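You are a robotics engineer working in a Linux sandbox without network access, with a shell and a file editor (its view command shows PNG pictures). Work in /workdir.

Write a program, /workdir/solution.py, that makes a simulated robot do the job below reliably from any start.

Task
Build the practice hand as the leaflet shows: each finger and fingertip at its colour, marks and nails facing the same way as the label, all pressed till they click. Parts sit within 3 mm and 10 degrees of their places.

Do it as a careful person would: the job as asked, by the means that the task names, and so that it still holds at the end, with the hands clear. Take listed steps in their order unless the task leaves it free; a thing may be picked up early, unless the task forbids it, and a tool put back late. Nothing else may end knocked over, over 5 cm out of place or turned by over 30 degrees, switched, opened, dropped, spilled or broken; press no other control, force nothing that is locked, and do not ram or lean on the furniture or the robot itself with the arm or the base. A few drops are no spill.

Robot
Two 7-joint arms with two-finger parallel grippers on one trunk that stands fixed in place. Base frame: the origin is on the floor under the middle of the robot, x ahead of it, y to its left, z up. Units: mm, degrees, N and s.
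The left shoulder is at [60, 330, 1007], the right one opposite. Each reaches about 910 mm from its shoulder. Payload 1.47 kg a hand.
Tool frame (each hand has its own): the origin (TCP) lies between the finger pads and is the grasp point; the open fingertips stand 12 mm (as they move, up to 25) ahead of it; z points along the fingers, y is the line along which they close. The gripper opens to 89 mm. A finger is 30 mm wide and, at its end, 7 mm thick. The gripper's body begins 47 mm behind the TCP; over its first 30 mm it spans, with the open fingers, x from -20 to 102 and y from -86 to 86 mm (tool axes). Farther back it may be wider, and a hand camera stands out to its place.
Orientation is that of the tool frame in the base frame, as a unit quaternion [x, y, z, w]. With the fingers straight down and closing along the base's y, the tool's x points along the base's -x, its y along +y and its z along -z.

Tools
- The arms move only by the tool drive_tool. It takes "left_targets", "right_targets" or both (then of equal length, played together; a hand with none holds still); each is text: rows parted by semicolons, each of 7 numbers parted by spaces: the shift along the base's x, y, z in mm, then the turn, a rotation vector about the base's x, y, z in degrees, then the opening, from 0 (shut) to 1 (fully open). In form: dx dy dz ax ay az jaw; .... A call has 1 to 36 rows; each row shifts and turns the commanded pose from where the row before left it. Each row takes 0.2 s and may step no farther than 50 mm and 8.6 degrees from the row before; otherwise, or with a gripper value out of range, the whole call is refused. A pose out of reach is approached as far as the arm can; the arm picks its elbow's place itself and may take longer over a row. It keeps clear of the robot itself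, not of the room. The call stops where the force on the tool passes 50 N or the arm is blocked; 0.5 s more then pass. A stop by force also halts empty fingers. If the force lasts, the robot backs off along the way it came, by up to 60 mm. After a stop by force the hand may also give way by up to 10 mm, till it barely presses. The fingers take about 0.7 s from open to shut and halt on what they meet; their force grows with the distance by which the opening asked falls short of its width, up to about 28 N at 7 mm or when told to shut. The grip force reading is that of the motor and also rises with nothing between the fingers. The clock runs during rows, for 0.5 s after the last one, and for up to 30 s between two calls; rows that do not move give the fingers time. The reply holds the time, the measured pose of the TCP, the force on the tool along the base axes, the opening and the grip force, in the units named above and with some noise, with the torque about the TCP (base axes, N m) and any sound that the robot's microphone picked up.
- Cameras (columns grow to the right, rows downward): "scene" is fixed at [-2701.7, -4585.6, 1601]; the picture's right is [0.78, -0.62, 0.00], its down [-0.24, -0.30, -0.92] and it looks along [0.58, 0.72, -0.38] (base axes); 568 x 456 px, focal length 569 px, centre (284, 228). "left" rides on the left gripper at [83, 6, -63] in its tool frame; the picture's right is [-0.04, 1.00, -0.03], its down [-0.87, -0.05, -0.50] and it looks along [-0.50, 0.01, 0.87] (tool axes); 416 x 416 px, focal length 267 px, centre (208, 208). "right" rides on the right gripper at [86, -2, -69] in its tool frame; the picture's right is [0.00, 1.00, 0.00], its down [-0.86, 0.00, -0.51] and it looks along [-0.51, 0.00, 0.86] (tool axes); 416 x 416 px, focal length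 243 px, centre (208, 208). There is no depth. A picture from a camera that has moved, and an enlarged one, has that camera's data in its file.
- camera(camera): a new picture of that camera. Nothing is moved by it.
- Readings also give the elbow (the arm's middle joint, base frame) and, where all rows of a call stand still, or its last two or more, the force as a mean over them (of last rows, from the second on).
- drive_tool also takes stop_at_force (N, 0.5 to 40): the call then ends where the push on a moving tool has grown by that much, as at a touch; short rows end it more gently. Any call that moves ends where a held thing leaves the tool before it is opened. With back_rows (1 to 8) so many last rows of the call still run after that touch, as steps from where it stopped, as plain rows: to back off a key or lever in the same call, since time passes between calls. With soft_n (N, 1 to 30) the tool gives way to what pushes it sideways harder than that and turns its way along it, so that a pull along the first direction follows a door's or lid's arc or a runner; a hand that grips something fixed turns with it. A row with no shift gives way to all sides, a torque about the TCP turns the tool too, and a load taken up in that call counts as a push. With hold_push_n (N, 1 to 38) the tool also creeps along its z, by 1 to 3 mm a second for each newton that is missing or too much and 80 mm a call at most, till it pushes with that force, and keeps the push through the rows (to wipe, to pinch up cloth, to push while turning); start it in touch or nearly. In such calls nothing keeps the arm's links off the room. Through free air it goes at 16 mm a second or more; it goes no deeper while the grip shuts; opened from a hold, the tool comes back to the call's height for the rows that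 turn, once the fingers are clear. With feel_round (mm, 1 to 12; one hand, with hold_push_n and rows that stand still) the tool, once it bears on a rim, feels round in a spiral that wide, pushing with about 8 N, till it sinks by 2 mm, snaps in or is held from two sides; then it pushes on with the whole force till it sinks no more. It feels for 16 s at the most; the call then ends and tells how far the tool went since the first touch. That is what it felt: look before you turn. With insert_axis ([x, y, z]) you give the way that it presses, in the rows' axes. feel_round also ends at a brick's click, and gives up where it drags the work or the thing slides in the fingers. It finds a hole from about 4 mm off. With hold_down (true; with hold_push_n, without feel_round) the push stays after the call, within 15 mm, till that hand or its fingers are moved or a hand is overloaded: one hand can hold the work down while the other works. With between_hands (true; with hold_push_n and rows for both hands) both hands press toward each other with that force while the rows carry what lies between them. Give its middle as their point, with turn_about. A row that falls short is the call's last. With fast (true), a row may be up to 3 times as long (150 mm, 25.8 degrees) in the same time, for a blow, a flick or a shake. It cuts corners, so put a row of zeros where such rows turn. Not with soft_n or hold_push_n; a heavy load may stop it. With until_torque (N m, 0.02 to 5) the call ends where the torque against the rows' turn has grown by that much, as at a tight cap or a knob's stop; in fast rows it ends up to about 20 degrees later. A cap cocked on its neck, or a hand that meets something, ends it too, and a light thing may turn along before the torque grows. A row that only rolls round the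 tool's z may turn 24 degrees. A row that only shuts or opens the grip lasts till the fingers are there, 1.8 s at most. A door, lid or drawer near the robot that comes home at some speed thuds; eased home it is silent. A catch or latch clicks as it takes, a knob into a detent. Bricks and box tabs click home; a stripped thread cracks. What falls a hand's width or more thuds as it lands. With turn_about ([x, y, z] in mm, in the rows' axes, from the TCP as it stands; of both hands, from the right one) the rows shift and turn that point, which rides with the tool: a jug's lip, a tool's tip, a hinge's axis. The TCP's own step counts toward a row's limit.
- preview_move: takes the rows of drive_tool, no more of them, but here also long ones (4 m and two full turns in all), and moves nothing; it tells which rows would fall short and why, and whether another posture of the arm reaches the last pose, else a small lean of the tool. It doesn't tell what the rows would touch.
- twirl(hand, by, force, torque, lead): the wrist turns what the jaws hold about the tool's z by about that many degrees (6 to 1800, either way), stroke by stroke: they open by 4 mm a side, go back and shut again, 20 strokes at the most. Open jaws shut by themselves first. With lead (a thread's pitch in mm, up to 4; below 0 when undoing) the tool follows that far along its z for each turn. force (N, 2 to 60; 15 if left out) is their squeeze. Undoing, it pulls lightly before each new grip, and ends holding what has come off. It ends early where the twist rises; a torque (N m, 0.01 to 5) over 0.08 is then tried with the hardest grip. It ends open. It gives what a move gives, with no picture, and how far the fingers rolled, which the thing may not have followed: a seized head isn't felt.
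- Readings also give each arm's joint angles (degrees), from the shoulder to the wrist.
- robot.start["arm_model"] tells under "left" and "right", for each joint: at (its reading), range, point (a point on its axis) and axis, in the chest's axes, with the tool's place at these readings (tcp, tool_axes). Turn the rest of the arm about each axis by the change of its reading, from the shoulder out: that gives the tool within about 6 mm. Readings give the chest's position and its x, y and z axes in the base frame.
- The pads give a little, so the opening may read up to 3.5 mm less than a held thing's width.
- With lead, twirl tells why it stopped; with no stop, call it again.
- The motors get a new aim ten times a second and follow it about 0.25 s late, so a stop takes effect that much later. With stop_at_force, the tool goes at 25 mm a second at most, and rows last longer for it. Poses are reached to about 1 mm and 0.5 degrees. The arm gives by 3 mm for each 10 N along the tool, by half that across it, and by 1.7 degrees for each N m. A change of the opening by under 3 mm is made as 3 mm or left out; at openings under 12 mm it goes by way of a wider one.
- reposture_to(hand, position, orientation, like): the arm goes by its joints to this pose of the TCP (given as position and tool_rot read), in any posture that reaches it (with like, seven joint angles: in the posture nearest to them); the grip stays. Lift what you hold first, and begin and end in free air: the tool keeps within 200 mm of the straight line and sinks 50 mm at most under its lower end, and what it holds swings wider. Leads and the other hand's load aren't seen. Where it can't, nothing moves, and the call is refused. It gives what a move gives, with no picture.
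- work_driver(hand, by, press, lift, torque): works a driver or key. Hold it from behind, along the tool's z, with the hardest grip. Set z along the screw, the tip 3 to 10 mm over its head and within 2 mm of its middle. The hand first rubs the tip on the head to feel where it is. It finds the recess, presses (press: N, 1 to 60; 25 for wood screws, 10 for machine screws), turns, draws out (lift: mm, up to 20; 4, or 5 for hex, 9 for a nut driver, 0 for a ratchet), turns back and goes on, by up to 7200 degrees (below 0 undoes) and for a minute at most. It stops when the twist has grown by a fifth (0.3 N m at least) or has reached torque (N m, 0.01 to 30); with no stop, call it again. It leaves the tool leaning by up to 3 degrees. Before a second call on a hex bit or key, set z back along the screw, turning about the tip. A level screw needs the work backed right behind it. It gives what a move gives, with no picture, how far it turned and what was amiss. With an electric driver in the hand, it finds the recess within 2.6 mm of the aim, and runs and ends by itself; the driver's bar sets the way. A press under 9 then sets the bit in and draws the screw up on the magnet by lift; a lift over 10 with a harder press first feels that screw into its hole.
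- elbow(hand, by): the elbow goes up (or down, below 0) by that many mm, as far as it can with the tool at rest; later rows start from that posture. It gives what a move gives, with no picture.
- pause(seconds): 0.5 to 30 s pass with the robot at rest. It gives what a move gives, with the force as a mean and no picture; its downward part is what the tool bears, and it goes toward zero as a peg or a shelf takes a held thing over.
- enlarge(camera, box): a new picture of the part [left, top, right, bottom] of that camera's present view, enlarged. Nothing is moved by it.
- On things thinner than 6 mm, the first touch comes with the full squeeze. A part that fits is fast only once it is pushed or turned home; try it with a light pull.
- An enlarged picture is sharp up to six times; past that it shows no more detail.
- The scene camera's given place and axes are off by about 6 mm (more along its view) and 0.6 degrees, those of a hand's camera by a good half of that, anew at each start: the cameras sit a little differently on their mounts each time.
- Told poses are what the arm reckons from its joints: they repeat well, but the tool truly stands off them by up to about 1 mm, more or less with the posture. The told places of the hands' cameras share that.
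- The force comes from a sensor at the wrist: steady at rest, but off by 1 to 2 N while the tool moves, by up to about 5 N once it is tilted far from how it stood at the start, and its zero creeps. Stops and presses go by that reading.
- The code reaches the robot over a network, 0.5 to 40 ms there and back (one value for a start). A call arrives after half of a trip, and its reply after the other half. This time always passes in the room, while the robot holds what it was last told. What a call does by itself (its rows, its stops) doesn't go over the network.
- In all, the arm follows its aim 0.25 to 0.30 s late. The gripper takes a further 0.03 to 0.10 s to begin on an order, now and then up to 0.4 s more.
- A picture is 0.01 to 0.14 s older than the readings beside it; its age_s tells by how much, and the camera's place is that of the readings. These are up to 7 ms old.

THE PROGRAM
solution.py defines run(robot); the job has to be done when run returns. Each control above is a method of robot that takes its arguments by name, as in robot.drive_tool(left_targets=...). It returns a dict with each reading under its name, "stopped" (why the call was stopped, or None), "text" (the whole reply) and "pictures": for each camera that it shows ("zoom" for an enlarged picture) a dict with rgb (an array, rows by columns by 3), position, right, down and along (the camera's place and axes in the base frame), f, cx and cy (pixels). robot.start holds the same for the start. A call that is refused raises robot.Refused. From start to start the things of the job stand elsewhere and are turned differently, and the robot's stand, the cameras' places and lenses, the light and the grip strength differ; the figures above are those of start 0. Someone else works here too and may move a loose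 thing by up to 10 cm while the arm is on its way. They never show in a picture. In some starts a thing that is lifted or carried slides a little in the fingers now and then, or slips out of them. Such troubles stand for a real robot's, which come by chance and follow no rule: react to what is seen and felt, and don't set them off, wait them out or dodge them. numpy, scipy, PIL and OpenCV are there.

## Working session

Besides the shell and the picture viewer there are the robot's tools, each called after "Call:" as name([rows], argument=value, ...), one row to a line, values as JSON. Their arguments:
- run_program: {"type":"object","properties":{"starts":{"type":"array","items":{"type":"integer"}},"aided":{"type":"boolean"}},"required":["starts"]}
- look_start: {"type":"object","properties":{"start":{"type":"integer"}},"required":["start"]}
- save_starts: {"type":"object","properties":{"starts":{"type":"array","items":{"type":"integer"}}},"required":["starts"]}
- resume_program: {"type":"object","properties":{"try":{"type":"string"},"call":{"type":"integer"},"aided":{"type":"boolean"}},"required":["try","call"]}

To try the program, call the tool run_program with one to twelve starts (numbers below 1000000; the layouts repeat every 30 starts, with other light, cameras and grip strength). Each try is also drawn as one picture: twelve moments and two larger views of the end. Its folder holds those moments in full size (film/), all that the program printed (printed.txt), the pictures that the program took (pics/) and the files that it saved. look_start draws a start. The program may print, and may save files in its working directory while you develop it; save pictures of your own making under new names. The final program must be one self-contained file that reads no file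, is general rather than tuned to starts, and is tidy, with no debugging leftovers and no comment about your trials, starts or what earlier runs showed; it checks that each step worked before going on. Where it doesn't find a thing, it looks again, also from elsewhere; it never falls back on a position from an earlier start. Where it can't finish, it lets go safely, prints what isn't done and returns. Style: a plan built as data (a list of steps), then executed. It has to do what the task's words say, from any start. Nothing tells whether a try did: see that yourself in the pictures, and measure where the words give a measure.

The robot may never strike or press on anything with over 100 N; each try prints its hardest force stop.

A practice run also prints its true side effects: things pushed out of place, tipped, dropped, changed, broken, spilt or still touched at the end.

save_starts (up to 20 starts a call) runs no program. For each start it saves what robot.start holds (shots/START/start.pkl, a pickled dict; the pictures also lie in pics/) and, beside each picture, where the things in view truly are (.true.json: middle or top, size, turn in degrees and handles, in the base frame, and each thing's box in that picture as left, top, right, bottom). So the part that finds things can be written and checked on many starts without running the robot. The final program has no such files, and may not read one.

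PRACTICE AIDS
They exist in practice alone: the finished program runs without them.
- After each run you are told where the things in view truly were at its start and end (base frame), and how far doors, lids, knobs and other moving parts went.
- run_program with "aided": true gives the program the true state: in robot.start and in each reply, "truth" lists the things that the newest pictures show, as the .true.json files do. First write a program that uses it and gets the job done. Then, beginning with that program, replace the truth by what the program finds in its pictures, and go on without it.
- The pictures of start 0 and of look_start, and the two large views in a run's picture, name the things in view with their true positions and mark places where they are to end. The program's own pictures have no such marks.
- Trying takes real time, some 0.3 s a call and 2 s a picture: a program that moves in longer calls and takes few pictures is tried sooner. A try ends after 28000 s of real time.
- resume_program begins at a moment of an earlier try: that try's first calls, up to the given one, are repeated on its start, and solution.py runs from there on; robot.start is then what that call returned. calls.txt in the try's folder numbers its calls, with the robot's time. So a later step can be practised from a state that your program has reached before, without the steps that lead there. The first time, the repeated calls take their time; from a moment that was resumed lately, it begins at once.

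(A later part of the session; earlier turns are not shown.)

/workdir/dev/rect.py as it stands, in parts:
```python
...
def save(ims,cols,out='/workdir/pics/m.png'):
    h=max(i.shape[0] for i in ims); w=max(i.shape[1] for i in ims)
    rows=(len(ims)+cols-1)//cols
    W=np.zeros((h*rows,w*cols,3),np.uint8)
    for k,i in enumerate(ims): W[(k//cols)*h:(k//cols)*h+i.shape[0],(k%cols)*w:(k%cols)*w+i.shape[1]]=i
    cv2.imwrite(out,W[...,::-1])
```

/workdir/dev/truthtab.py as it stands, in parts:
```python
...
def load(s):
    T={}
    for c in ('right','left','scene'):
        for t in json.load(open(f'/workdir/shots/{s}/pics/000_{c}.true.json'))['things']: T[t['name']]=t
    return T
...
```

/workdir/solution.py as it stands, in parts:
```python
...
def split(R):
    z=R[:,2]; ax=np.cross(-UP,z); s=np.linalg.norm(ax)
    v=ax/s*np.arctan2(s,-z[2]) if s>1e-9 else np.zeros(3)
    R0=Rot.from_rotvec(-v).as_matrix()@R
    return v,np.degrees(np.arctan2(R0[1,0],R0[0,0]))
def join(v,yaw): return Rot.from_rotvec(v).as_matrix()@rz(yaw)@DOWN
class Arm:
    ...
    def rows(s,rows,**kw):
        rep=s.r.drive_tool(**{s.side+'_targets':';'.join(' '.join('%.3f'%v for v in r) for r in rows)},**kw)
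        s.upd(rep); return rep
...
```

View /workdir/pics/m.png

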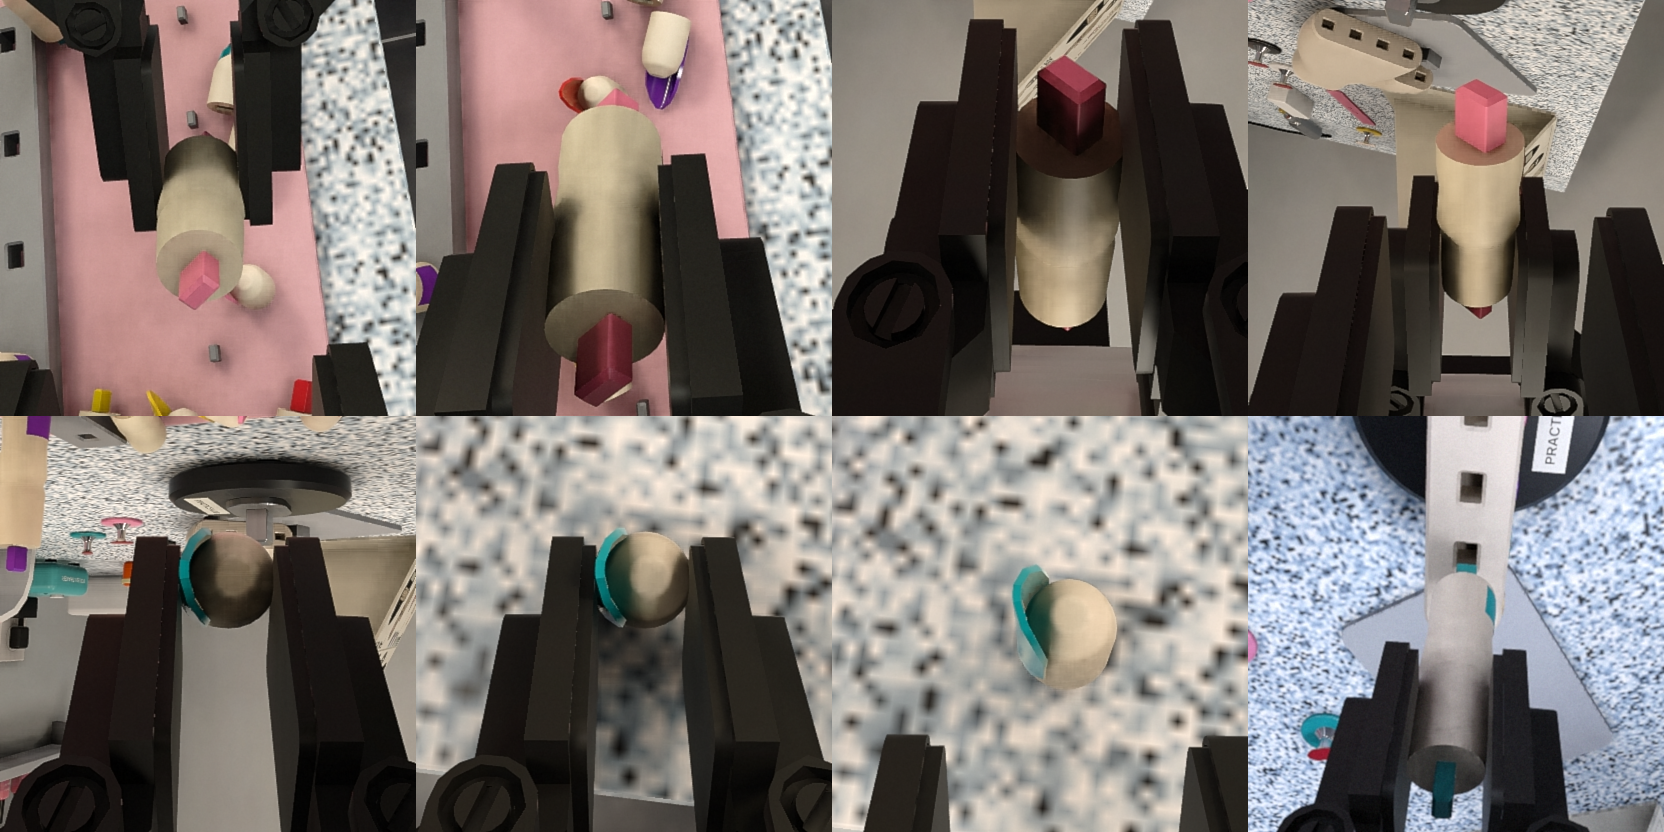

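```bash
mkdir -p /workdir/src; cd /workdir; cat > src/a_geom.py <<'EOF'
"""Builds the practice hand: palm on the stand, then the fingers, then the fingertips.

Lengths are in mm, angles in degrees, forces in N. Poses are 4 x 4 matrices.
Every part has its own frame: z runs up along it, and its mark or nail faces -y.
"""
from dataclasses import dataclass, field
from itertools import combinations, product

import cv2
import numpy as np
from scipy import ndimage
from scipy.optimize import least_squares
from scipy.spatial.transform import Rotation

cv2.setNumThreads(1)


# ---------------------------------------------------------------- geometry

EX, EY, UP = np.eye(3)
TOOL_DOWN = np.diag([1.0, -1.0, -1.0])


def norm(v):
    return np.linalg.norm(v, axis=-1)


def unit(v):
    v = np.asarray(v, float)
    return v / (norm(v)[..., None] + 1e-12)


def heading(degrees):
    a = np.radians(degrees)
    return np.stack([np.cos(a), np.sin(a), np.zeros_like(a)], -1)


def bearing(v):
    return np.degrees(np.arctan2(v[..., 1], v[..., 0]))


def turn(rotvec):
    """The rotation matrix of a rotation vector given in degrees."""
    return Rotation.from_rotvec(np.asarray(rotvec, float), degrees=True).as_matrix()


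def rotvec(R):
    return Rotation.from_matrix(R).as_rotvec(degrees=True)


def axes(z, x):
    """The frame whose z is given and whose x lies as near to the given one as it can."""
    z = unit(z)
    x = unit(x - z * np.sum(z * x, -1, keepdims=True))
    z = np.broadcast_to(z, x.shape)
    return np.stack([x, np.cross(z, x), z], -1)


def pose(p=(0, 0, 0), R=np.eye(3)):
    p, R = np.asarray(p, float), np.asarray(R, float)
    T = np.zeros(np.broadcast_shapes(p.shape[:-1], R.shape[:-2]) + (4, 4))
    T[..., :3, :3], T[..., :3, 3], T[..., 3, 3] = R, p, 1
    return T


def invert(T):
    R = np.swapaxes(T[..., :3, :3], -1, -2)
    return pose(-(R @ T[..., :3, 3:])[..., 0], R)


def place(T, points):
    """Points (n, 3) of a frame, carried by its pose or poses."""
    return np.asarray(points, float) @ np.swapaxes(T[..., :3, :3], -1, -2) + T[..., None, :3, 3]


def point(T, p):
    return place(T, [p])[..., 0, :]


def shifted(T, by):
    return pose(T[..., :3, 3] + by, T[..., :3, :3])


def apart(A, B):
    """Distance and angle between two poses."""
    return norm(A[:3, 3] - B[:3, 3]), norm(rotvec(A[:3, :3].T @ B[:3, :3]))


def lattice(*ranges):
    return np.stack(np.meshgrid(*ranges, indexing='ij'), -1).reshape(-1, len(ranges)).astype(float)


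# ---------------------------------------------------------------- the arms

SIDES = ('left', 'right')
OTHER = {'left': 'right', 'right': 'left'}
SHOULDER = {'left': np.array([60.0, 330, 1007]), 'right': np.array([60.0, -330, 1007])}
MIRROR = {'left': np.array([-1, 1, -1, 1, -1, 1, -1]), 'right': np.ones(7)}
UPPER_ARM, UPPER_BEND = np.hypot(52.5, 293), np.arctan2(52.5, 293)
FOREARM, FORE_BEND = np.hypot(77.5, 342.5), np.arctan2(77.5, 342.5)
TOOL_LENGTH, WRIST_OFFSET = 247, 76
FULL_OPENING = 89


@dataclass
class Posture:
    """Elbow-up postures for a stack of tool poses."""
    joints: np.ndarray
    spare: np.ndarray
    wrist: np.ndarray
    forearm: np.ndarray

    def ease(self):
        """How far each posture is from a stretched arm, a straight wrist or a joint's end; below 0 is out."""
        q = self.joints
        return np.min([self.spare - 8, 3 * (q[:, 5] - 24), 3 * (150 - q[:, 5]), 3 * (150 - abs(q[:, 4])),
                       3 * (168 - abs(q[:, 6])), 3 * (150 - q[:, 3])], 0)


def posture(side, T):
    T = T.reshape(-1, 4, 4)
    x, z = T[:, :3, 0], T[:, :3, 2]
    flange = T[:, :3, 3] - TOOL_LENGTH * z - SHOULDER[side]
    fore = unit(flange * [1, 1, 0]) - 0.3 * UP
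    for _ in range(6):
        outward = unit(fore - z * np.sum(fore * z, 1)[:, None])
        wrist = flange - WRIST_OFFSET * outward
        span = np.clip(norm(wrist), 120, UPPER_ARM + FOREARM - 0.01)
        lean = np.arctan2(norm(wrist[:, :2]), wrist[:, 2])
        upper = lean - UPPER_BEND - np.arccos((UPPER_ARM**2 + span**2 - FOREARM**2) / (2 * UPPER_ARM * span))
        lower = lean + FORE_BEND + np.arccos((FOREARM**2 + span**2 - UPPER_ARM**2) / (2 * FOREARM * span))
        radial = unit(wrist * [1, 1, 0])
        fore = radial * np.sin(lower)[:, None] + UP * np.cos(lower)[:, None]

    def angle(a, b, about):
        return np.arctan2(np.sum(np.cross(a, b) * about, 1), np.sum(a * b, 1))

    joints = np.stack([np.arctan2(wrist[:, 1], wrist[:, 0]), upper, 0 * upper, lower - upper,
                       angle(np.cross(UP, radial), np.cross(outward, z), fore),
                       np.arccos(np.clip(np.sum(fore * z, 1), -1, 1)), angle(outward, x, z)], 1)
    return Posture(np.degrees(joints) * MIRROR[side], UPPER_ARM + FOREARM - norm(wrist),
                   wrist + SHOULDER[side], fore)


def lean_and_yaw(R):
    """A tool's turn as a yaw about the vertical, followed by a lean from pointing straight down."""
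    axis = np.cross(-UP, R[:, 2])
    lean = unit(axis) * np.degrees(np.arctan2(norm(axis), -R[2, 2]))
    return lean, bearing((turn(-lean) @ R)[:, 0])


def leaning(lean, yaw):
    return turn(lean) @ turn(np.asarray(yaw, float)[..., None] * UP) @ TOOL_DOWN


def glide(side, A, B, step=40):
    """Tool poses along the straight line from A to B, rolling the way the last joint allows."""
    (lean_a, yaw_a), (lean_b, yaw_b) = lean_and_yaw(A[:3, :3]), lean_and_yaw(B[:3, :3])
    rolls = posture(side, np.array([A, B])).joints[:, 6] * -MIRROR[side][6]
    swing = np.diff(bearing(np.array([A[:3, 3], B[:3, 3]]) - SHOULDER[side]))[0]
    yaw_by = (yaw_b - yaw_a + 180) % 360 - 180
    if abs(yaw_by) > 12:
        yaw_by += 360 * round((rolls[1] - rolls[0] + swing - yaw_by) / 360)
    count = np.ceil(max(1, norm(B[:3, 3] - A[:3, 3]) / step, (abs(yaw_by) + norm(lean_b - lean_a)) / 8.2))
    s = np.arange(1, count + 1)[:, None] / count
    return pose(A[:3, 3] + s * (B[:3, 3] - A[:3, 3]),
                leaning(lean_a + s * (lean_b - lean_a), yaw_a + s[:, 0] * yaw_by))
EOF
cat > dev/collect.py <<'EOF'
import pickle, time
def run(robot):
    st={s:robot.start for s in SIDES}
    def cur(s):
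        r=st[s]; return pose(r[s+'_position'],Rotation.from_quat(r[s+'_tool_rot']).as_matrix())
    mount={}
    pics=[]
    def keep(s,p,name):
        pics.append(dict(side=s,name=name,tool=cur(s),pic=p,opening=st[s][s+'_opening'],q=st[s][s+'_joint angles']))
    for s in SIDES:
        p=robot.start['pictures'][s]; mount[s]=invert(cur(s))@pose(p['position'],np.column_stack([p['right'],p['down'],p['along']])); keep(s,p,'start')
    def go(s,T,jaw=1.0):
        path=glide(s,cur(s),T); prev=cur(s); rows=[]
        for P in path:
            rows.append([*(P[:3,3]-prev[:3,3]),*rotvec(P[:3,:3]@prev[:3,:3].T),jaw]); prev=P
        rows+=[[0]*6+[jaw]]*2
        for i in range(0,len(rows),36):
            st[s]=robot.drive_tool(**{s+'_targets':';'.join(' '.join('%.3f'%v for v in r) for r in rows[i:i+36])})
        print(s,np.round(apart(cur(s),T),2),posture(s,T).joints[0].round(),st[s][s+'_joint angles'],[l for l in st[s]['text'].split('\n') if 'reach' in l])
    def view(s,target,az,tilt,dist,yaw):
        d=heading(az)*np.sin(np.radians(tilt))-UP*np.cos(np.radians(tilt))
        ray=mount[s][:3,:3]@unit([0,-0.21,1])
        R=axes(d,heading(yaw))@axes(ray,EX).T
        return pose(np.array(target)-d*dist-R@mount[s][:3,3],R)
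    truth={}
    def snap(s,name,box=None):
        r=robot.enlarge(camera=s,box=box) if box else robot.camera(camera=s)
        for t in r.get('truth',[]): truth[t['name']]=t
        keep(s,r['pictures']['zoom' if box else s],name)
    for t in robot.start.get('truth',[]): truth[t['name']]=t
    V={'right':[((630,-170,760),-75,18,350,100),((630,-250,760),55,22,350,20),((630,-40,760),30,24,350,-45)],
       'left':[((620,90,760),-35,22,440,55),((630,400,760),25,22,440,-10),((630,250,760),-100,14,430,-90)]}
    for s in SIDES[::-1]:
        T=cur(s); q=posture(s,T).joints[0]
        for k,v in enumerate(V[s]):
            T=view(s,*v)
            if k==0:
                st[s]=robot.reposture_to(hand=s,position=T[:3,3].tolist(),orientation=Rotation.from_matrix(T[:3,:3]).as_quat().tolist(),like=posture(s,T).joints[0].tolist())
            go(s,T)
            if k==1:
                p0=cur(s); st[s]=robot.pause(seconds=1); print('settle',np.round(apart(p0,cur(s)),2))
            snap(s,'wide')
            for b in ([[48,20,208,180],[208,20,368,180],[48,150,208,310],[208,150,368,310]] if s=='right' else [[68,60,228,220],[188,60,348,220],[128,170,288,330]]): snap(s,'tile',b)
        if s=='right': go(s,pose([450,-400,1050],leaning([0,0,0],0)))
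    pickle.dump(dict(pics=pics,truth=truth),open('data.pkl','wb'))
EOF
cat src/a_geom.py dev/collect.py > solution.py
```

```text
(no output)
```

Call:
run_program(starts=[0], aided=true)

```text
start 0: the program ran to its end; ended at 31 s after 38 calls; force stops 0; side effects: none; picture: runs/015_start0/film.png
truly, at the start (base frame, mm): practice hand stand middle [629.0, 219.0, 780.0], turned 90.0 degrees; plastic palm middle [687.0, 431.0, 779.0], turned -30.0 degrees; plastic thumb middle [564.0, 17.0, 771.0], turned -12.0 degrees; plastic index finger middle [645.0, 23.0, 771.0], turned -11.0 degrees; plastic long finger middle [658.0, -174.0, 803.0], turned -78.0 degrees; plastic ring finger middle [673.0, -19.0, 801.0], turned -80.0 degrees; plastic little finger middle [636.0, -43.0, 771.0], turned 144.0 degrees; red fingertip middle [599.0, -85.0, 780.0], turned 99.0 degrees; yellow fingertip middle [607.0, 4.0, 771.0], turned 18.0 degrees; teal fingertip middle [566.0, -137.0, 771.0], turned -15.0 degrees; purple fingertip middle [587.0, -102.0, 771.0], turned 153.0 degrees; pink fingertip middle [576.0, -47.0, 780.0], turned 83.0 degrees; pink parts board middle [636.0, -71.0, 766.0], turned -88.0 degrees; grey parts board middle [625.0, 433.0, 766.0], turned -65.0 degrees; gel brush middle [788.0, 132.0, 761.0], turned -89.0 degrees
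truly, at the end (base frame, mm): practice hand stand middle [629.0, 219.0, 780.0], turned 90.0 degrees; plastic palm middle [687.0, 431.0, 779.0], turned -30.0 degrees; plastic thumb middle [564.0, 17.0, 771.0], turned -12.0 degrees; plastic index finger middle [645.0, 23.0, 771.0], turned -11.0 degrees; yellow fingertip middle [607.0, 4.0, 771.0], turned 18.0 degrees; grey parts board middle [625.0, 433.0, 766.0], turned -65.0 degrees; practice nail middle [795.0, 381.0, 768.0], turned -110.0 degrees; practice nail middle [866.0, 462.0, 768.0], turned -25.0 degrees; practice nail middle [813.0, 549.0, 768.0], turned -84.0 degrees; pink gel pot middle [890.0, 264.0, 766.0], turned -102.0 degrees; gel brush middle [788.0, 132.0, 761.0], turned -89.0 degrees; practice nail middle [808.0, 634.0, 768.0], turned -83.0 degrees; gel brush middle [822.0, 134.0, 761.0], turned -85.0 degrees
right [0.53 0.24] [ 18.  21.   0.  81.   1.  76. -82.] [18.4, 20.9, -1.0, 80.8, 1.0, 76.5, -82.9] []
right [0.9  0.56] [-10. -17.  -0. 142.  49.  37. -62.] [8.8, -18.1, -17.6, 142.9, 40.6, 33.0, -55.5] []
settle [0.51 0.48]
right [1.03 0.33] [ 39.  -6.  -0. 129. -38.  38. 116.] [-39.2, -23.1, 74.0, 130.5, 0.0, 30.7, 88.6] []
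right [0.73 0.49] [-10. -16.  -0. 120.   0.  76. -10.] [-21.0, -16.2, 9.5, 119.6, 2.6, 76.8, -12.2] []
left [0.81 0.23] [ 34. -20.   0. 125. -22.  55. 102.] [33.0, -19.5, 1.1, 125.2, -21.2, 55.2, 102.0] []
left [0.26 0.17] [ -4. -44.   0. 152.  -5.  33. -15.] [34.1, -51.2, -30.6, 149.2, -47.2, 46.1, 16.2] []
settle [0.17 0.  ]
left [1.   0.26] [ -18.   35.   -0.   55.   30.  101. -104.] [127.6, -56.3, -97.3, 55.3, -25.4, 99.7, -77.7] []
```

```bash
cd /workdir; python3 - <<'EOF'
import sys; sys.path.insert(0,'dev')
from rect import *
import pickle
d=pickle.load(open('runs/015_start0/data.pkl','rb'))
ims=[p['pic']['rgb'] for p in d['pics'] if p['name']=='wide']
t=[p['pic']['rgb'] for p in d['pics'] if p['name']=='tile']
save(ims+[t[3],t[9]],4)
EOF
```

```text
(no output)
```

View /workdir/pics/m.png

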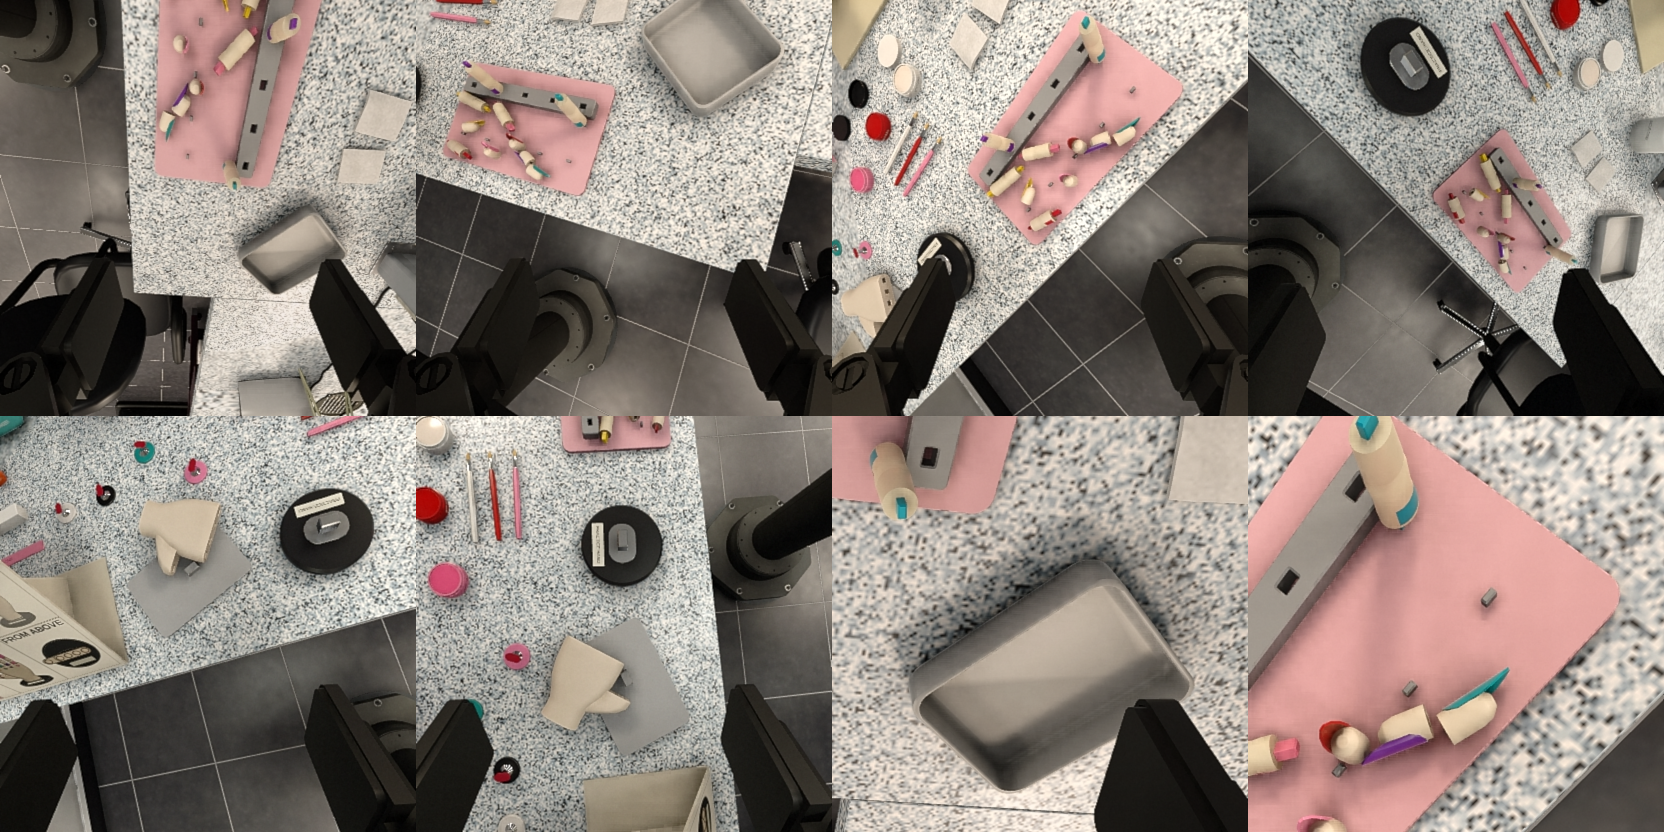

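```bash
cd /workdir; python3 - <<'EOF'
s=open('dev/collect.py').read()
i=s.index("    V={")
s=s[:i]+'''    def fix(s,T):
        q=posture(s,T).joints[0]
        if abs(q-st[s][s+'_joint angles']).max()>25:
            try: st[s]=robot.reposture_to(hand=s,position=T[:3,3].tolist(),orientation=Rotation.from_matrix(T[:3,:3]).as_quat().tolist(),like=q.tolist())
            except robot.Refused as e: print('refused',s,e)
    def zoom(s,name,target,size):
        f=robot.start['pictures'][s]['f']; d=point(invert(cur(s)@mount[s]),target)
        u,v=208+f*d[:2]/d[2]; h=int(np.clip(f*size/2/d[2],35,208))
        if not(0<u<416 and 0<v<416): return
        u,v=int(np.clip(u,h,416-h)),int(np.clip(v,h,416-h)); snap(s,name,[u-h,v-h,u+h,v+h])
    V={'right':[((640,-270,760),75,16,350,10),((640,-170,760),-75,16,350,90),((640,-40,760),30,14,350,-50)],
       'left':[((630,80,760),-35,16,440,50),((640,220,760),-100,14,440,-100),((650,380,760),25,12,440,0)]}
    for s in SIDES[::-1]:
        for k,v in enumerate(V[s]):
            T=view(s,*v)
            if k==0: fix(s,T)
            go(s,T); fix(s,T); st[s]=robot.pause(seconds=0.5)
            snap(s,'wide')
            if s=='right' or k==0:
                b=truth['pink parts board']
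                for e in (-1,1): zoom(s,'board',np.array(b['centre'])+e*95*heading(b['yaw']),270)
            if s=='left':
                for n in ('practice hand stand','plastic palm'):
                    if n in truth: zoom(s,n.split()[-1],truth[n]['centre'],200)
        if s=='right':
            rng=np.random.default_rng(int(b['centre'][0]))
            names=[n for n in truth if 'finger' in n or 'thumb' in n]
            for n in rng.permutation(names)[:4]:
                c=np.array(truth[n]['centre'])
                for k in range(2):
                    R=leaning([rng.uniform(-12,12),rng.uniform(-20,0),0],rng.uniform(-60,90))
                    T=pose(c-R[:,2]*(125+40*k),R)
                    if T[2,3]<b['foot_top_z'][0]+125: T[2,3]=b['foot_top_z'][0]+125
                    if posture(s,T).ease()[0]<0 or T[1,3]>truth['practice hand stand']['centre'][1]-20: continue
                    go(s,T); fix(s,T); zoom(s,'close '+n,c,110)
            go(s,pose([500,-400,1000],leaning([0,0,0],0)))
    pickle.dump(dict(pics=pics,truth=truth),open('data.pkl','wb'))
'''
s=s.replace("        print(s,np.round(apart","        if 'reach' in st[s]['text']: print(s,np.round(apart")
open('dev/collect.py','w').write(s)
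EOF
cat src/a_geom.py dev/collect.py > solution.py
```

```text
(no output)
```

Call:
run_program(starts=[0,1,2,3,4,5,6,7,8,9], aided=true)

```text
start 0: the program ran to its end; ended at 63 s after 50 calls; force stops 0; side effects: none; picture: runs/016_start0/film.png
truly, at the start (base frame, mm): practice hand stand middle [629.0, 219.0, 780.0], turned 90.0 degrees; plastic palm middle [687.0, 431.0, 779.0], turned -30.0 degrees; plastic thumb middle [564.0, 17.0, 771.0], turned -12.0 degrees; plastic index finger middle [645.0, 23.0, 771.0], turned -11.0 degrees; plastic long finger middle [658.0, -174.0, 803.0], turned -78.0 degrees; plastic ring finger middle [673.0, -19.0, 801.0], turned -80.0 degrees; plastic little finger middle [636.0, -43.0, 771.0], turned 144.0 degrees; red fingertip middle [599.0, -85.0, 780.0], turned 99.0 degrees; yellow fingertip middle [607.0, 4.0, 771.0], turned 18.0 degrees; teal fingertip middle [566.0, -137.0, 771.0], turned -15.0 degrees; purple fingertip middle [587.0, -102.0, 771.0], turned 153.0 degrees; pink fingertip middle [576.0, -47.0, 780.0], turned 83.0 degrees; pink parts board middle [636.0, -71.0, 766.0], turned -88.0 degrees; grey parts board middle [625.0, 433.0, 766.0], turned -65.0 degrees; gel brush middle [788.0, 132.0, 761.0], turned -89.0 degrees
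truly, at the end (base frame, mm): practice hand stand middle [629.0, 219.0, 780.0], turned 90.0 degrees; plastic palm middle [687.0, 431.0, 779.0], turned -30.0 degrees; grey parts board middle [625.0, 433.0, 766.0], turned -65.0 degrees; practice nail middle [795.0, 381.0, 768.0], turned -110.0 degrees; pink parts board middle [636.0, -71.0, 766.0], turned -88.0 degrees

start 1: the program ran to its end; ended at 59 s after 50 calls; force stops 0; side effects: none; picture: runs/016_start1/film.png
truly, at the start (base frame, mm): practice hand stand middle [607.0, 75.0, 785.0], turned -157.0 degrees; plastic palm middle [572.0, 364.0, 784.0], turned -26.0 degrees; plastic thumb middle [515.0, -56.0, 776.0], turned 49.0 degrees; plastic index finger middle [657.0, -77.0, 776.0], turned -9.0 degrees; plastic long finger middle [643.0, -268.0, 809.0], turned -85.0 degrees; plastic ring finger middle [630.0, -119.0, 806.0], turned -92.0 degrees; plastic little finger middle [664.0, -154.0, 776.0], turned -151.0 degrees; red fingertip middle [583.0, -125.0, 776.0], turned 158.0 degrees; yellow fingertip middle [577.0, -291.0, 776.0], turned -130.0 degrees; teal fingertip middle [608.0, -264.0, 776.0], turned 124.0 degrees; purple fingertip middle [594.0, -85.0, 776.0], turned -1.0 degrees; pink fingertip middle [475.0, -227.0, 770.0], turned -177.0 degrees; grey parts board middle [619.0, 306.0, 771.0], turned -87.0 degrees; pink parts board middle [594.0, -172.0, 771.0], turned -85.0 degrees; gel brush middle [731.0, -47.0, 766.0], turned -89.0 degrees
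truly, at the end (base frame, mm): practice hand stand middle [607.0, 75.0, 785.0], turned -157.0 degrees; plastic palm middle [572.0, 364.0, 784.0], turned -26.0 degrees; yellow fingertip middle [577.0, -291.0, 776.0], turned -130.0 degrees; teal fingertip middle [608.0, -264.0, 776.0], turned 124.0 degrees; pink fingertip middle [475.0, -227.0, 770.0], turned -177.0 degrees; grey parts board middle [619.0, 306.0, 771.0], turned -87.0 degrees; pink parts board middle [594.0, -172.0, 771.0], turned -85.0 degrees; practice hand leaflet middle [580.0, 650.0, 894.0], turned -90.0 degrees; practice nail middle [778.0, 383.0, 773.0], turned -87.0 degrees; practice nail middle [778.0, 468.0, 773.0], turned -86.0 degrees; practice nail middle [831.0, 292.0, 773.0], turned -114.0 degrees; practice nail middle [816.0, 214.0, 773.0], turned -66.0 degrees
truly, parts that move: acetone pump slides from 0 (shut) to 8 (open) mm: -0 at the start, -0 to -0 on the way, -0 at the end

start 2: the program ran to its end; ended at 67 s after 51 calls; force stops 0; side effects: none; picture: runs/016_start2/film.png
truly, at the start (base frame, mm): practice hand stand middle [635.0, 9.0, 792.0], turned -111.0 degrees; plastic palm middle [665.0, 180.0, 831.0], turned 109.0 degrees; plastic index finger middle [687.0, -157.0, 812.0], turned 87.0 degrees; plastic long finger middle [690.0, -107.0, 816.0], turned 87.0 degrees; plastic ring finger middle [678.0, -307.0, 814.0], turned -88.0 degrees; plastic little finger middle [684.0, -207.0, 806.0], turned -93.0 degrees; red fingertip middle [609.0, -170.0, 793.0], turned 93.0 degrees; yellow fingertip middle [662.0, -383.0, 777.0], turned -84.0 degrees; teal fingertip middle [566.0, -182.0, 783.0], turned -65.0 degrees; purple fingertip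 middle [573.0, -256.0, 783.0], turned -164.0 degrees; pink fingertip middle [575.0, -126.0, 783.0], turned -146.0 degrees; grey parts board middle [691.0, 202.0, 778.0], turned -78.0 degrees; pink parts board middle [644.0, -205.0, 779.0], turned -93.0 degrees
truly, at the end (base frame, mm): practice hand stand middle [635.0, 9.0, 792.0], turned -111.0 degrees; plastic palm middle [665.0, 180.0, 831.0], turned 109.0 degrees; teal fingertip middle [566.0, -182.0, 783.0], turned -65.0 degrees; purple fingertip middle [573.0, -256.0, 783.0], turned -164.0 degrees; pink parts board middle [644.0, -205.0, 779.0], turned -93.0 degrees; practice hand leaflet middle [689.0, 573.0, 902.0], turned -90.0 degrees; grey parts board middle [691.0, 202.0, 778.0], turned -78.0 degrees; instrument tray middle [799.0, -547.0, 784.0], turned -99.0 degrees; practice nail middle [816.0, 214.0, 780.0], turned -94.0 degrees

start 3: the program ran to its end; ended at 59 s after 49 calls; force stops 0; side effects: none; picture: runs/016_start3/film.png
truly, at the start (base frame, mm): practice hand stand middle [614.0, -6.0, 786.0], turned 80.0 degrees; plastic palm middle [656.0, 244.0, 786.0], turned -128.0 degrees; plastic thumb middle [596.0, -294.0, 778.0], turned -15.0 degrees; plastic index finger middle [713.0, -154.0, 777.0], turned 83.0 degrees; plastic long finger middle [600.0, -356.0, 810.0], turned 80.0 degrees; plastic ring finger middle [647.0, -214.0, 808.0], turned -114.0 degrees; plastic little finger middle [708.0, -271.0, 772.0], turned -101.0 degrees; red fingertip middle [562.0, -207.0, 787.0], turned -78.0 degrees; yellow fingertip middle [484.0, -369.0, 771.0], turned -122.0 degrees; teal fingertip middle [565.0, -145.0, 777.0], turned -75.0 degrees; purple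 fingertip middle [518.0, -200.0, 777.0], turned -117.0 degrees; pink fingertip middle [544.0, -253.0, 777.0], turned -120.0 degrees; pink parts board middle [593.0, -249.0, 773.0], turned -108.0 degrees; grey parts board middle [669.0, 173.0, 772.0], turned -78.0 degrees
truly, at the end (base frame, mm): practice hand stand middle [614.0, -6.0, 786.0], turned 80.0 degrees; plastic palm middle [656.0, 244.0, 786.0], turned -128.0 degrees; plastic thumb middle [596.0, -294.0, 778.0], turned -15.0 degrees; plastic long finger middle [600.0, -356.0, 810.0], turned 80.0 degrees; plastic ring finger middle [647.0, -214.0, 808.0], turned -114.0 degrees; red fingertip middle [562.0, -207.0, 787.0], turned -78.0 degrees; yellow fingertip middle [484.0, -369.0, 771.0], turned -122.0 degrees; purple fingertip middle [518.0, -200.0, 777.0], turned -117.0 degrees; pink fingertip middle [544.0, -253.0, 777.0], turned -120.0 degrees; pink parts board middle [593.0, -249.0, 773.0], turned -108.0 degrees; practice hand leaflet middle [751.0, 557.0, 896.0], turned -98.0 degrees; grey parts board middle [669.0, 173.0, 772.0], turned -78.0 degrees
truly, parts that move: acetone pump slides from 0 (shut) to 8 (open) mm: -0 at the start, -0 to -0 on the way, -0 at the end
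left [5.27 3.22] [ -16.   53.   -0.   24.   31.  117. -106.] [-13.2, 53.6, -12.5, 21.8, 40.8, 118.7, -103.7] ['left hand out of reach, approached as far as the arm can: row 25 (row 25: the arm is stretched; short by 7.0 mm and 3.0 degrees)']

start 4: the program ran to its end; ended at 62 s after 49 calls; force stops 0; side effects: none; picture: runs/016_start4/film.png
truly, at the start (base frame, mm): practice hand stand middle [541.0, 75.0, 791.0], turned 48.0 degrees; plastic palm middle [763.0, 304.0, 785.0], turned -152.0 degrees; plastic thumb middle [565.0, -275.0, 782.0], turned 113.0 degrees; plastic index finger middle [580.0, -129.0, 809.0], turned -96.0 degrees; plastic long finger middle [622.0, -103.0, 815.0], turned 60.0 degrees; plastic ring finger middle [505.0, -261.0, 811.0], turned -115.0 degrees; plastic little finger middle [607.0, -196.0, 782.0], turned 137.0 degrees; red fingertip middle [564.0, -32.0, 782.0], turned -142.0 degrees; yellow fingertip middle [528.0, -148.0, 782.0], turned 114.0 degrees; teal fingertip middle [469.0, -236.0, 782.0], turned 24.0 degrees; purple fingertip middle [486.0, -178.0, 791.0], turned 73.0 degrees; pink fingertip middle [513.0, -63.0, 782.0], turned -171.0 degrees; pink parts board middle [538.0, -172.0, 777.0], turned -119.0 degrees; grey parts board middle [644.0, 306.0, 777.0], turned -99.0 degrees
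truly, at the end (base frame, mm): practice hand stand middle [541.0, 75.0, 791.0], turned 48.0 degrees; plastic palm middle [763.0, 304.0, 785.0], turned -152.0 degrees; plastic thumb middle [565.0, -275.0, 782.0], turned 113.0 degrees; plastic ring finger middle [505.0, -261.0, 811.0], turned -115.0 degrees; plastic little finger middle [607.0, -196.0, 782.0], turned 137.0 degrees; yellow fingertip middle [528.0, -148.0, 782.0], turned 114.0 degrees; teal fingertip middle [469.0, -236.0, 782.0], turned 24.0 degrees; purple fingertip middle [486.0, -178.0, 791.0], turned 73.0 degrees; instrument tray middle [649.0, -480.0, 783.0], turned -90.0 degrees; pink parts board middle [538.0, -172.0, 777.0], turned -119.0 degrees; grey parts board middle [644.0, 306.0, 777.0], turned -99.0 degrees; practice hand leaflet middle [746.0, 622.0, 900.0], turned -103.0 degrees

start 5: the program ran to its end; ended at 58 s after 50 calls; force stops 0; side effects: none; picture: runs/016_start5/film.png
truly, at the start (base frame, mm): practice hand stand middle [609.0, 174.0, 782.0], turned -156.0 degrees; plastic palm middle [643.0, 391.0, 781.0], turned 110.0 degrees; plastic thumb middle [528.0, -129.0, 773.0], turned -31.0 degrees; plastic index finger middle [691.0, -51.0, 773.0], turned -139.0 degrees; plastic long finger middle [613.0, -258.0, 806.0], turned 82.0 degrees; plastic ring finger middle [648.0, -113.0, 803.0], turned 80.0 degrees; plastic little finger middle [684.0, -138.0, 773.0], turned -18.0 degrees; red fingertip middle [546.0, -204.0, 782.0], turned 88.0 degrees; yellow fingertip middle [507.0, -202.0, 773.0], turned -131.0 degrees; teal fingertip middle [617.0, -81.0, 773.0], turned -137.0 degrees; purple fingertip middle [573.0, -67.0, 782.0],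 turned -113.0 degrees; pink fingertip middle [572.0, -159.0, 773.0], turned 84.0 degrees; pink parts board middle [598.0, -152.0, 768.0], turned -104.0 degrees; grey parts board middle [625.0, 358.0, 768.0], turned -99.0 degrees; gel brush middle [739.0, 48.0, 763.0], turned -99.0 degrees
truly, at the end (base frame, mm): practice hand stand middle [609.0, 174.0, 782.0], turned -156.0 degrees; plastic palm middle [643.0, 391.0, 781.0], turned 110.0 degrees; red fingertip middle [546.0, -204.0, 782.0], turned 88.0 degrees; yellow fingertip middle [507.0, -202.0, 773.0], turned -131.0 degrees; grey parts board middle [625.0, 358.0, 768.0], turned -99.0 degrees; pink parts board middle [598.0, -152.0, 768.0], turned -104.0 degrees

start 6: the program ran to its end; ended at 71 s after 52 calls; force stops 0; side effects: none; picture: runs/016_start6/film.png
truly, at the start (base frame, mm): practice hand stand middle [641.0, 114.0, 782.0], turned 87.0 degrees; plastic palm middle [625.0, 392.0, 781.0], turned -133.0 degrees; plastic thumb middle [535.0, -113.0, 773.0], turned -83.0 degrees; plastic index finger middle [692.0, -9.0, 774.0], turned -10.0 degrees; plastic long finger middle [634.0, -68.0, 805.0], turned -85.0 degrees; plastic ring finger middle [654.0, -110.0, 803.0], turned 77.0 degrees; plastic little finger middle [646.0, -210.0, 796.0], turned -86.0 degrees; red fingertip middle [547.0, -233.0, 773.0], turned -63.0 degrees; yellow fingertip middle [593.0, -154.0, 773.0], turned -118.0 degrees; teal fingertip middle [586.0, -16.0, 782.0], turned -79.0 degrees; purple fingertip middle [557.0, -66.0, 773.0], turned -160.0 degrees; pink fingertip middle [611.0, -188.0, 773.0], turned -125.0 degrees; pink parts board middle [614.0, -107.0, 768.0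], turned -94.0 degrees; grey parts board middle [631.0, 311.0, 768.0], turned -70.0 degrees
truly, at the end (base frame, mm): practice hand stand middle [641.0, 114.0, 782.0], turned 87.0 degrees; plastic palm middle [625.0, 392.0, 781.0], turned -133.0 degrees; red fingertip middle [547.0, -233.0, 773.0], turned -63.0 degrees; grey parts board middle [631.0, 311.0, 768.0], turned -70.0 degrees; pink parts board middle [614.0, -107.0, 768.0], turned -94.0 degrees; instrument tray middle [821.0, -430.0, 774.0], turned -88.0 degrees; practice nail middle [767.0, 363.0, 770.0], turned -95.0 degrees; practice hand leaflet middle [628.0, 692.0, 892.0], turned -87.0 degrees
refused left it found no way there; nothing moved

start 7: the program ran to its end; ended at 63 s after 47 calls; force stops 0; side effects: none; picture: runs/016_start7/film.png
truly, at the start (base frame, mm): practice hand stand middle [618.0, 196.0, 781.0], turned -68.0 degrees; plastic palm middle [530.0, 466.0, 781.0], turned -148.0 degrees; plastic thumb middle [717.0, -146.0, 773.0], turned -29.0 degrees; plastic index finger middle [674.0, 91.0, 773.0], turned -166.0 degrees; plastic long finger middle [688.0, -120.0, 805.0], turned -79.0 degrees; plastic ring finger middle [660.0, 27.0, 803.0], turned -79.0 degrees; plastic little finger middle [669.0, -22.0, 795.0], turned 101.0 degrees; red fingertip middle [609.0, 24.0, 772.0], turned 146.0 degrees; yellow fingertip middle [637.0, -107.0, 772.0], turned -124.0 degrees; teal fingertip middle [548.0, 40.0, 772.0], turned 163.0 degrees; purple fingertip middle [568.0, -8.0, 772.0], turned 121.0 degrees; pink fingertip middle [570.0, -116.0, 772.0], turned 128.0 degrees; grey parts board middle [556.0, 407.0, 767.0], turned -69.0 degrees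; practice nail middle [667.0, 442.0, 770.0], turned -91.0 degrees; pink parts board middle [630.0, -30.0, 768.0], turned -79.0 degrees; practice nail middle [758.0, 346.0, 770.0], turned -89.0 degrees
truly, at the end (base frame, mm): practice hand stand middle [618.0, 196.0, 781.0], turned -68.0 degrees; plastic palm middle [530.0, 466.0, 781.0], turned -148.0 degrees; plastic index finger middle [674.0, 91.0, 773.0], turned -166.0 degrees; grey parts board middle [556.0, 407.0, 767.0], turned -69.0 degrees; practice nail middle [667.0, 442.0, 770.0], turned -91.0 degrees; practice nail middle [758.0, 346.0, 770.0], turned -89.0 degrees; practice nail middle [711.0, 552.0, 770.0], turned -76.0 degrees; gel brush middle [721.0, 141.0, 763.0], turned -85.0 degrees
refused left it found no way there; nothing moved

start 8: the program ran to its end; ended at 62 s after 50 calls; force stops 0; side effects: none; picture: runs/016_start8/film.png
truly, at the start (base frame, mm): practice hand stand middle [682.0, 114.0, 776.0], turned 84.0 degrees; plastic palm middle [650.0, 353.0, 776.0], turned -20.0 degrees; plastic thumb middle [740.0, -50.0, 762.0], turned -32.0 degrees; plastic index finger middle [748.0, -5.0, 762.0], turned -97.0 degrees; plastic long finger middle [717.0, -240.0, 800.0], turned -75.0 degrees; plastic ring finger middle [679.0, -95.0, 797.0], turned 105.0 degrees; plastic little finger middle [663.0, -167.0, 768.0], turned -167.0 degrees; red fingertip middle [581.0, -101.0, 767.0], turned 63.0 degrees; yellow fingertip middle [546.0, -251.0, 761.0], turned -178.0 degrees; teal fingertip middle [571.0, -75.0, 767.0], turned -103.0 degrees; purple fingertip middle [584.0, -191.0, 767.0], turned 119.0 degrees; pink fingertip middle [609.0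, -179.0, 776.0], turned 81.0 degrees; pink parts board middle [653.0, -154.0, 762.0], turned -75.0 degrees; grey parts board middle [662.0, 291.0, 762.0], turned -91.0 degrees
truly, at the end (base frame, mm): practice hand stand middle [682.0, 114.0, 776.0], turned 84.0 degrees; plastic palm middle [650.0, 353.0, 776.0], turned -20.0 degrees; plastic little finger middle [663.0, -167.0, 768.0], turned -167.0 degrees; yellow fingertip middle [546.0, -251.0, 761.0], turned -178.0 degrees; purple fingertip middle [584.0, -191.0, 767.0], turned 119.0 degrees; pink fingertip middle [609.0, -179.0, 776.0], turned 81.0 degrees; grey parts board middle [662.0, 291.0, 762.0], turned -91.0 degrees; pink parts board middle [653.0, -154.0, 762.0], turned -75.0 degrees; instrument tray middle [836.0, -436.0, 768.0], turned -38.0 degrees; practice hand leaflet middle [629.0, 670.0, 886.0], turned -85.0 degrees
left [10.16  5.24] [ -16.   53.   -0.   24.   31.  118. -105.] [-12.4, 52.8, -11.6, 21.9, 39.5, 119.3, -100.8] ['left hand out of reach, approached as far as the arm can: row 25 (row 25: the arm is stretched; short by 11.0 mm and 5.0 degrees)']

start 9: the program ran to its end; ended at 56 s after 49 calls; force stops 0; side effects: none; picture: runs/016_start9/film.png
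truly, at the start (base frame, mm): practice hand stand middle [529.0, 186.0, 784.0], turned -31.0 degrees; plastic palm middle [488.0, 408.0, 782.0], turned -41.0 degrees; plastic thumb middle [551.0, -21.0, 776.0], turned -73.0 degrees; plastic index finger middle [657.0, 62.0, 804.0], turned -97.0 degrees; plastic long finger middle [632.0, -137.0, 808.0], turned -97.0 degrees; plastic ring finger middle [651.0, 12.0, 806.0], turned -97.0 degrees; plastic little finger middle [672.0, -64.0, 776.0], turned 154.0 degrees; red fingertip middle [531.0, -103.0, 775.0], turned 55.0 degrees; yellow fingertip middle [559.0, 82.0, 775.0], turned -148.0 degrees; teal fingertip middle [620.0, 28.0, 775.0], turned -55.0 degrees; purple fingertip middle [535.0, -69.0, 785.0], turned -116.0 degrees; pink fingertip middle [507.0, -52.0, 770.0], turned -14.0 degrees; pink parts board middle [605.0, -33.0, 771.0], turned -97.0 degrees; grey parts board middle [575.0, 389.0, 770.0], turned -85.0 degrees
truly, at the end (base frame, mm): practice hand stand middle [529.0, 186.0, 784.0], turned -31.0 degrees; plastic palm middle [488.0, 408.0, 782.0], turned -41.0 degrees; plastic index finger middle [657.0, 62.0, 804.0], turned -97.0 degrees; yellow fingertip middle [559.0, 82.0, 775.0], turned -148.0 degrees; grey parts board middle [575.0, 389.0, 770.0], turned -85.0 degrees; practice nail middle [691.0, 360.0, 772.0], turned -91.0 degrees; gel brush middle [696.0, 185.0, 766.0], turned -101.0 degrees; practice nail middle [697.0, 557.0, 772.0], turned -109.0 degrees; instrument tray middle [837.0, -291.0, 776.0], turned -80.0 degrees; practice nail middle [772.0, 515.0, 772.0], turned -139.0 degrees; pink gel pot middle [832.0, 285.0, 770.0], turned -27.0 degrees; pink parts board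 middle [605.0, -33.0, 771.0], turned -97.0 degrees; gel brush middle [759.0, 126.0, 766.0], turned -84.0 degrees
left [7.56 3.85] [ -17.   54.   -0.   24.   36.  119. -105.] [-14.1, 55.8, -12.0, 20.1, 45.3, 120.5, -101.7] ['left hand out of reach, approached as far as the arm can: row 27 (row 27: the arm is stretched; short by 8.0 mm and 4.0 degrees)']
```

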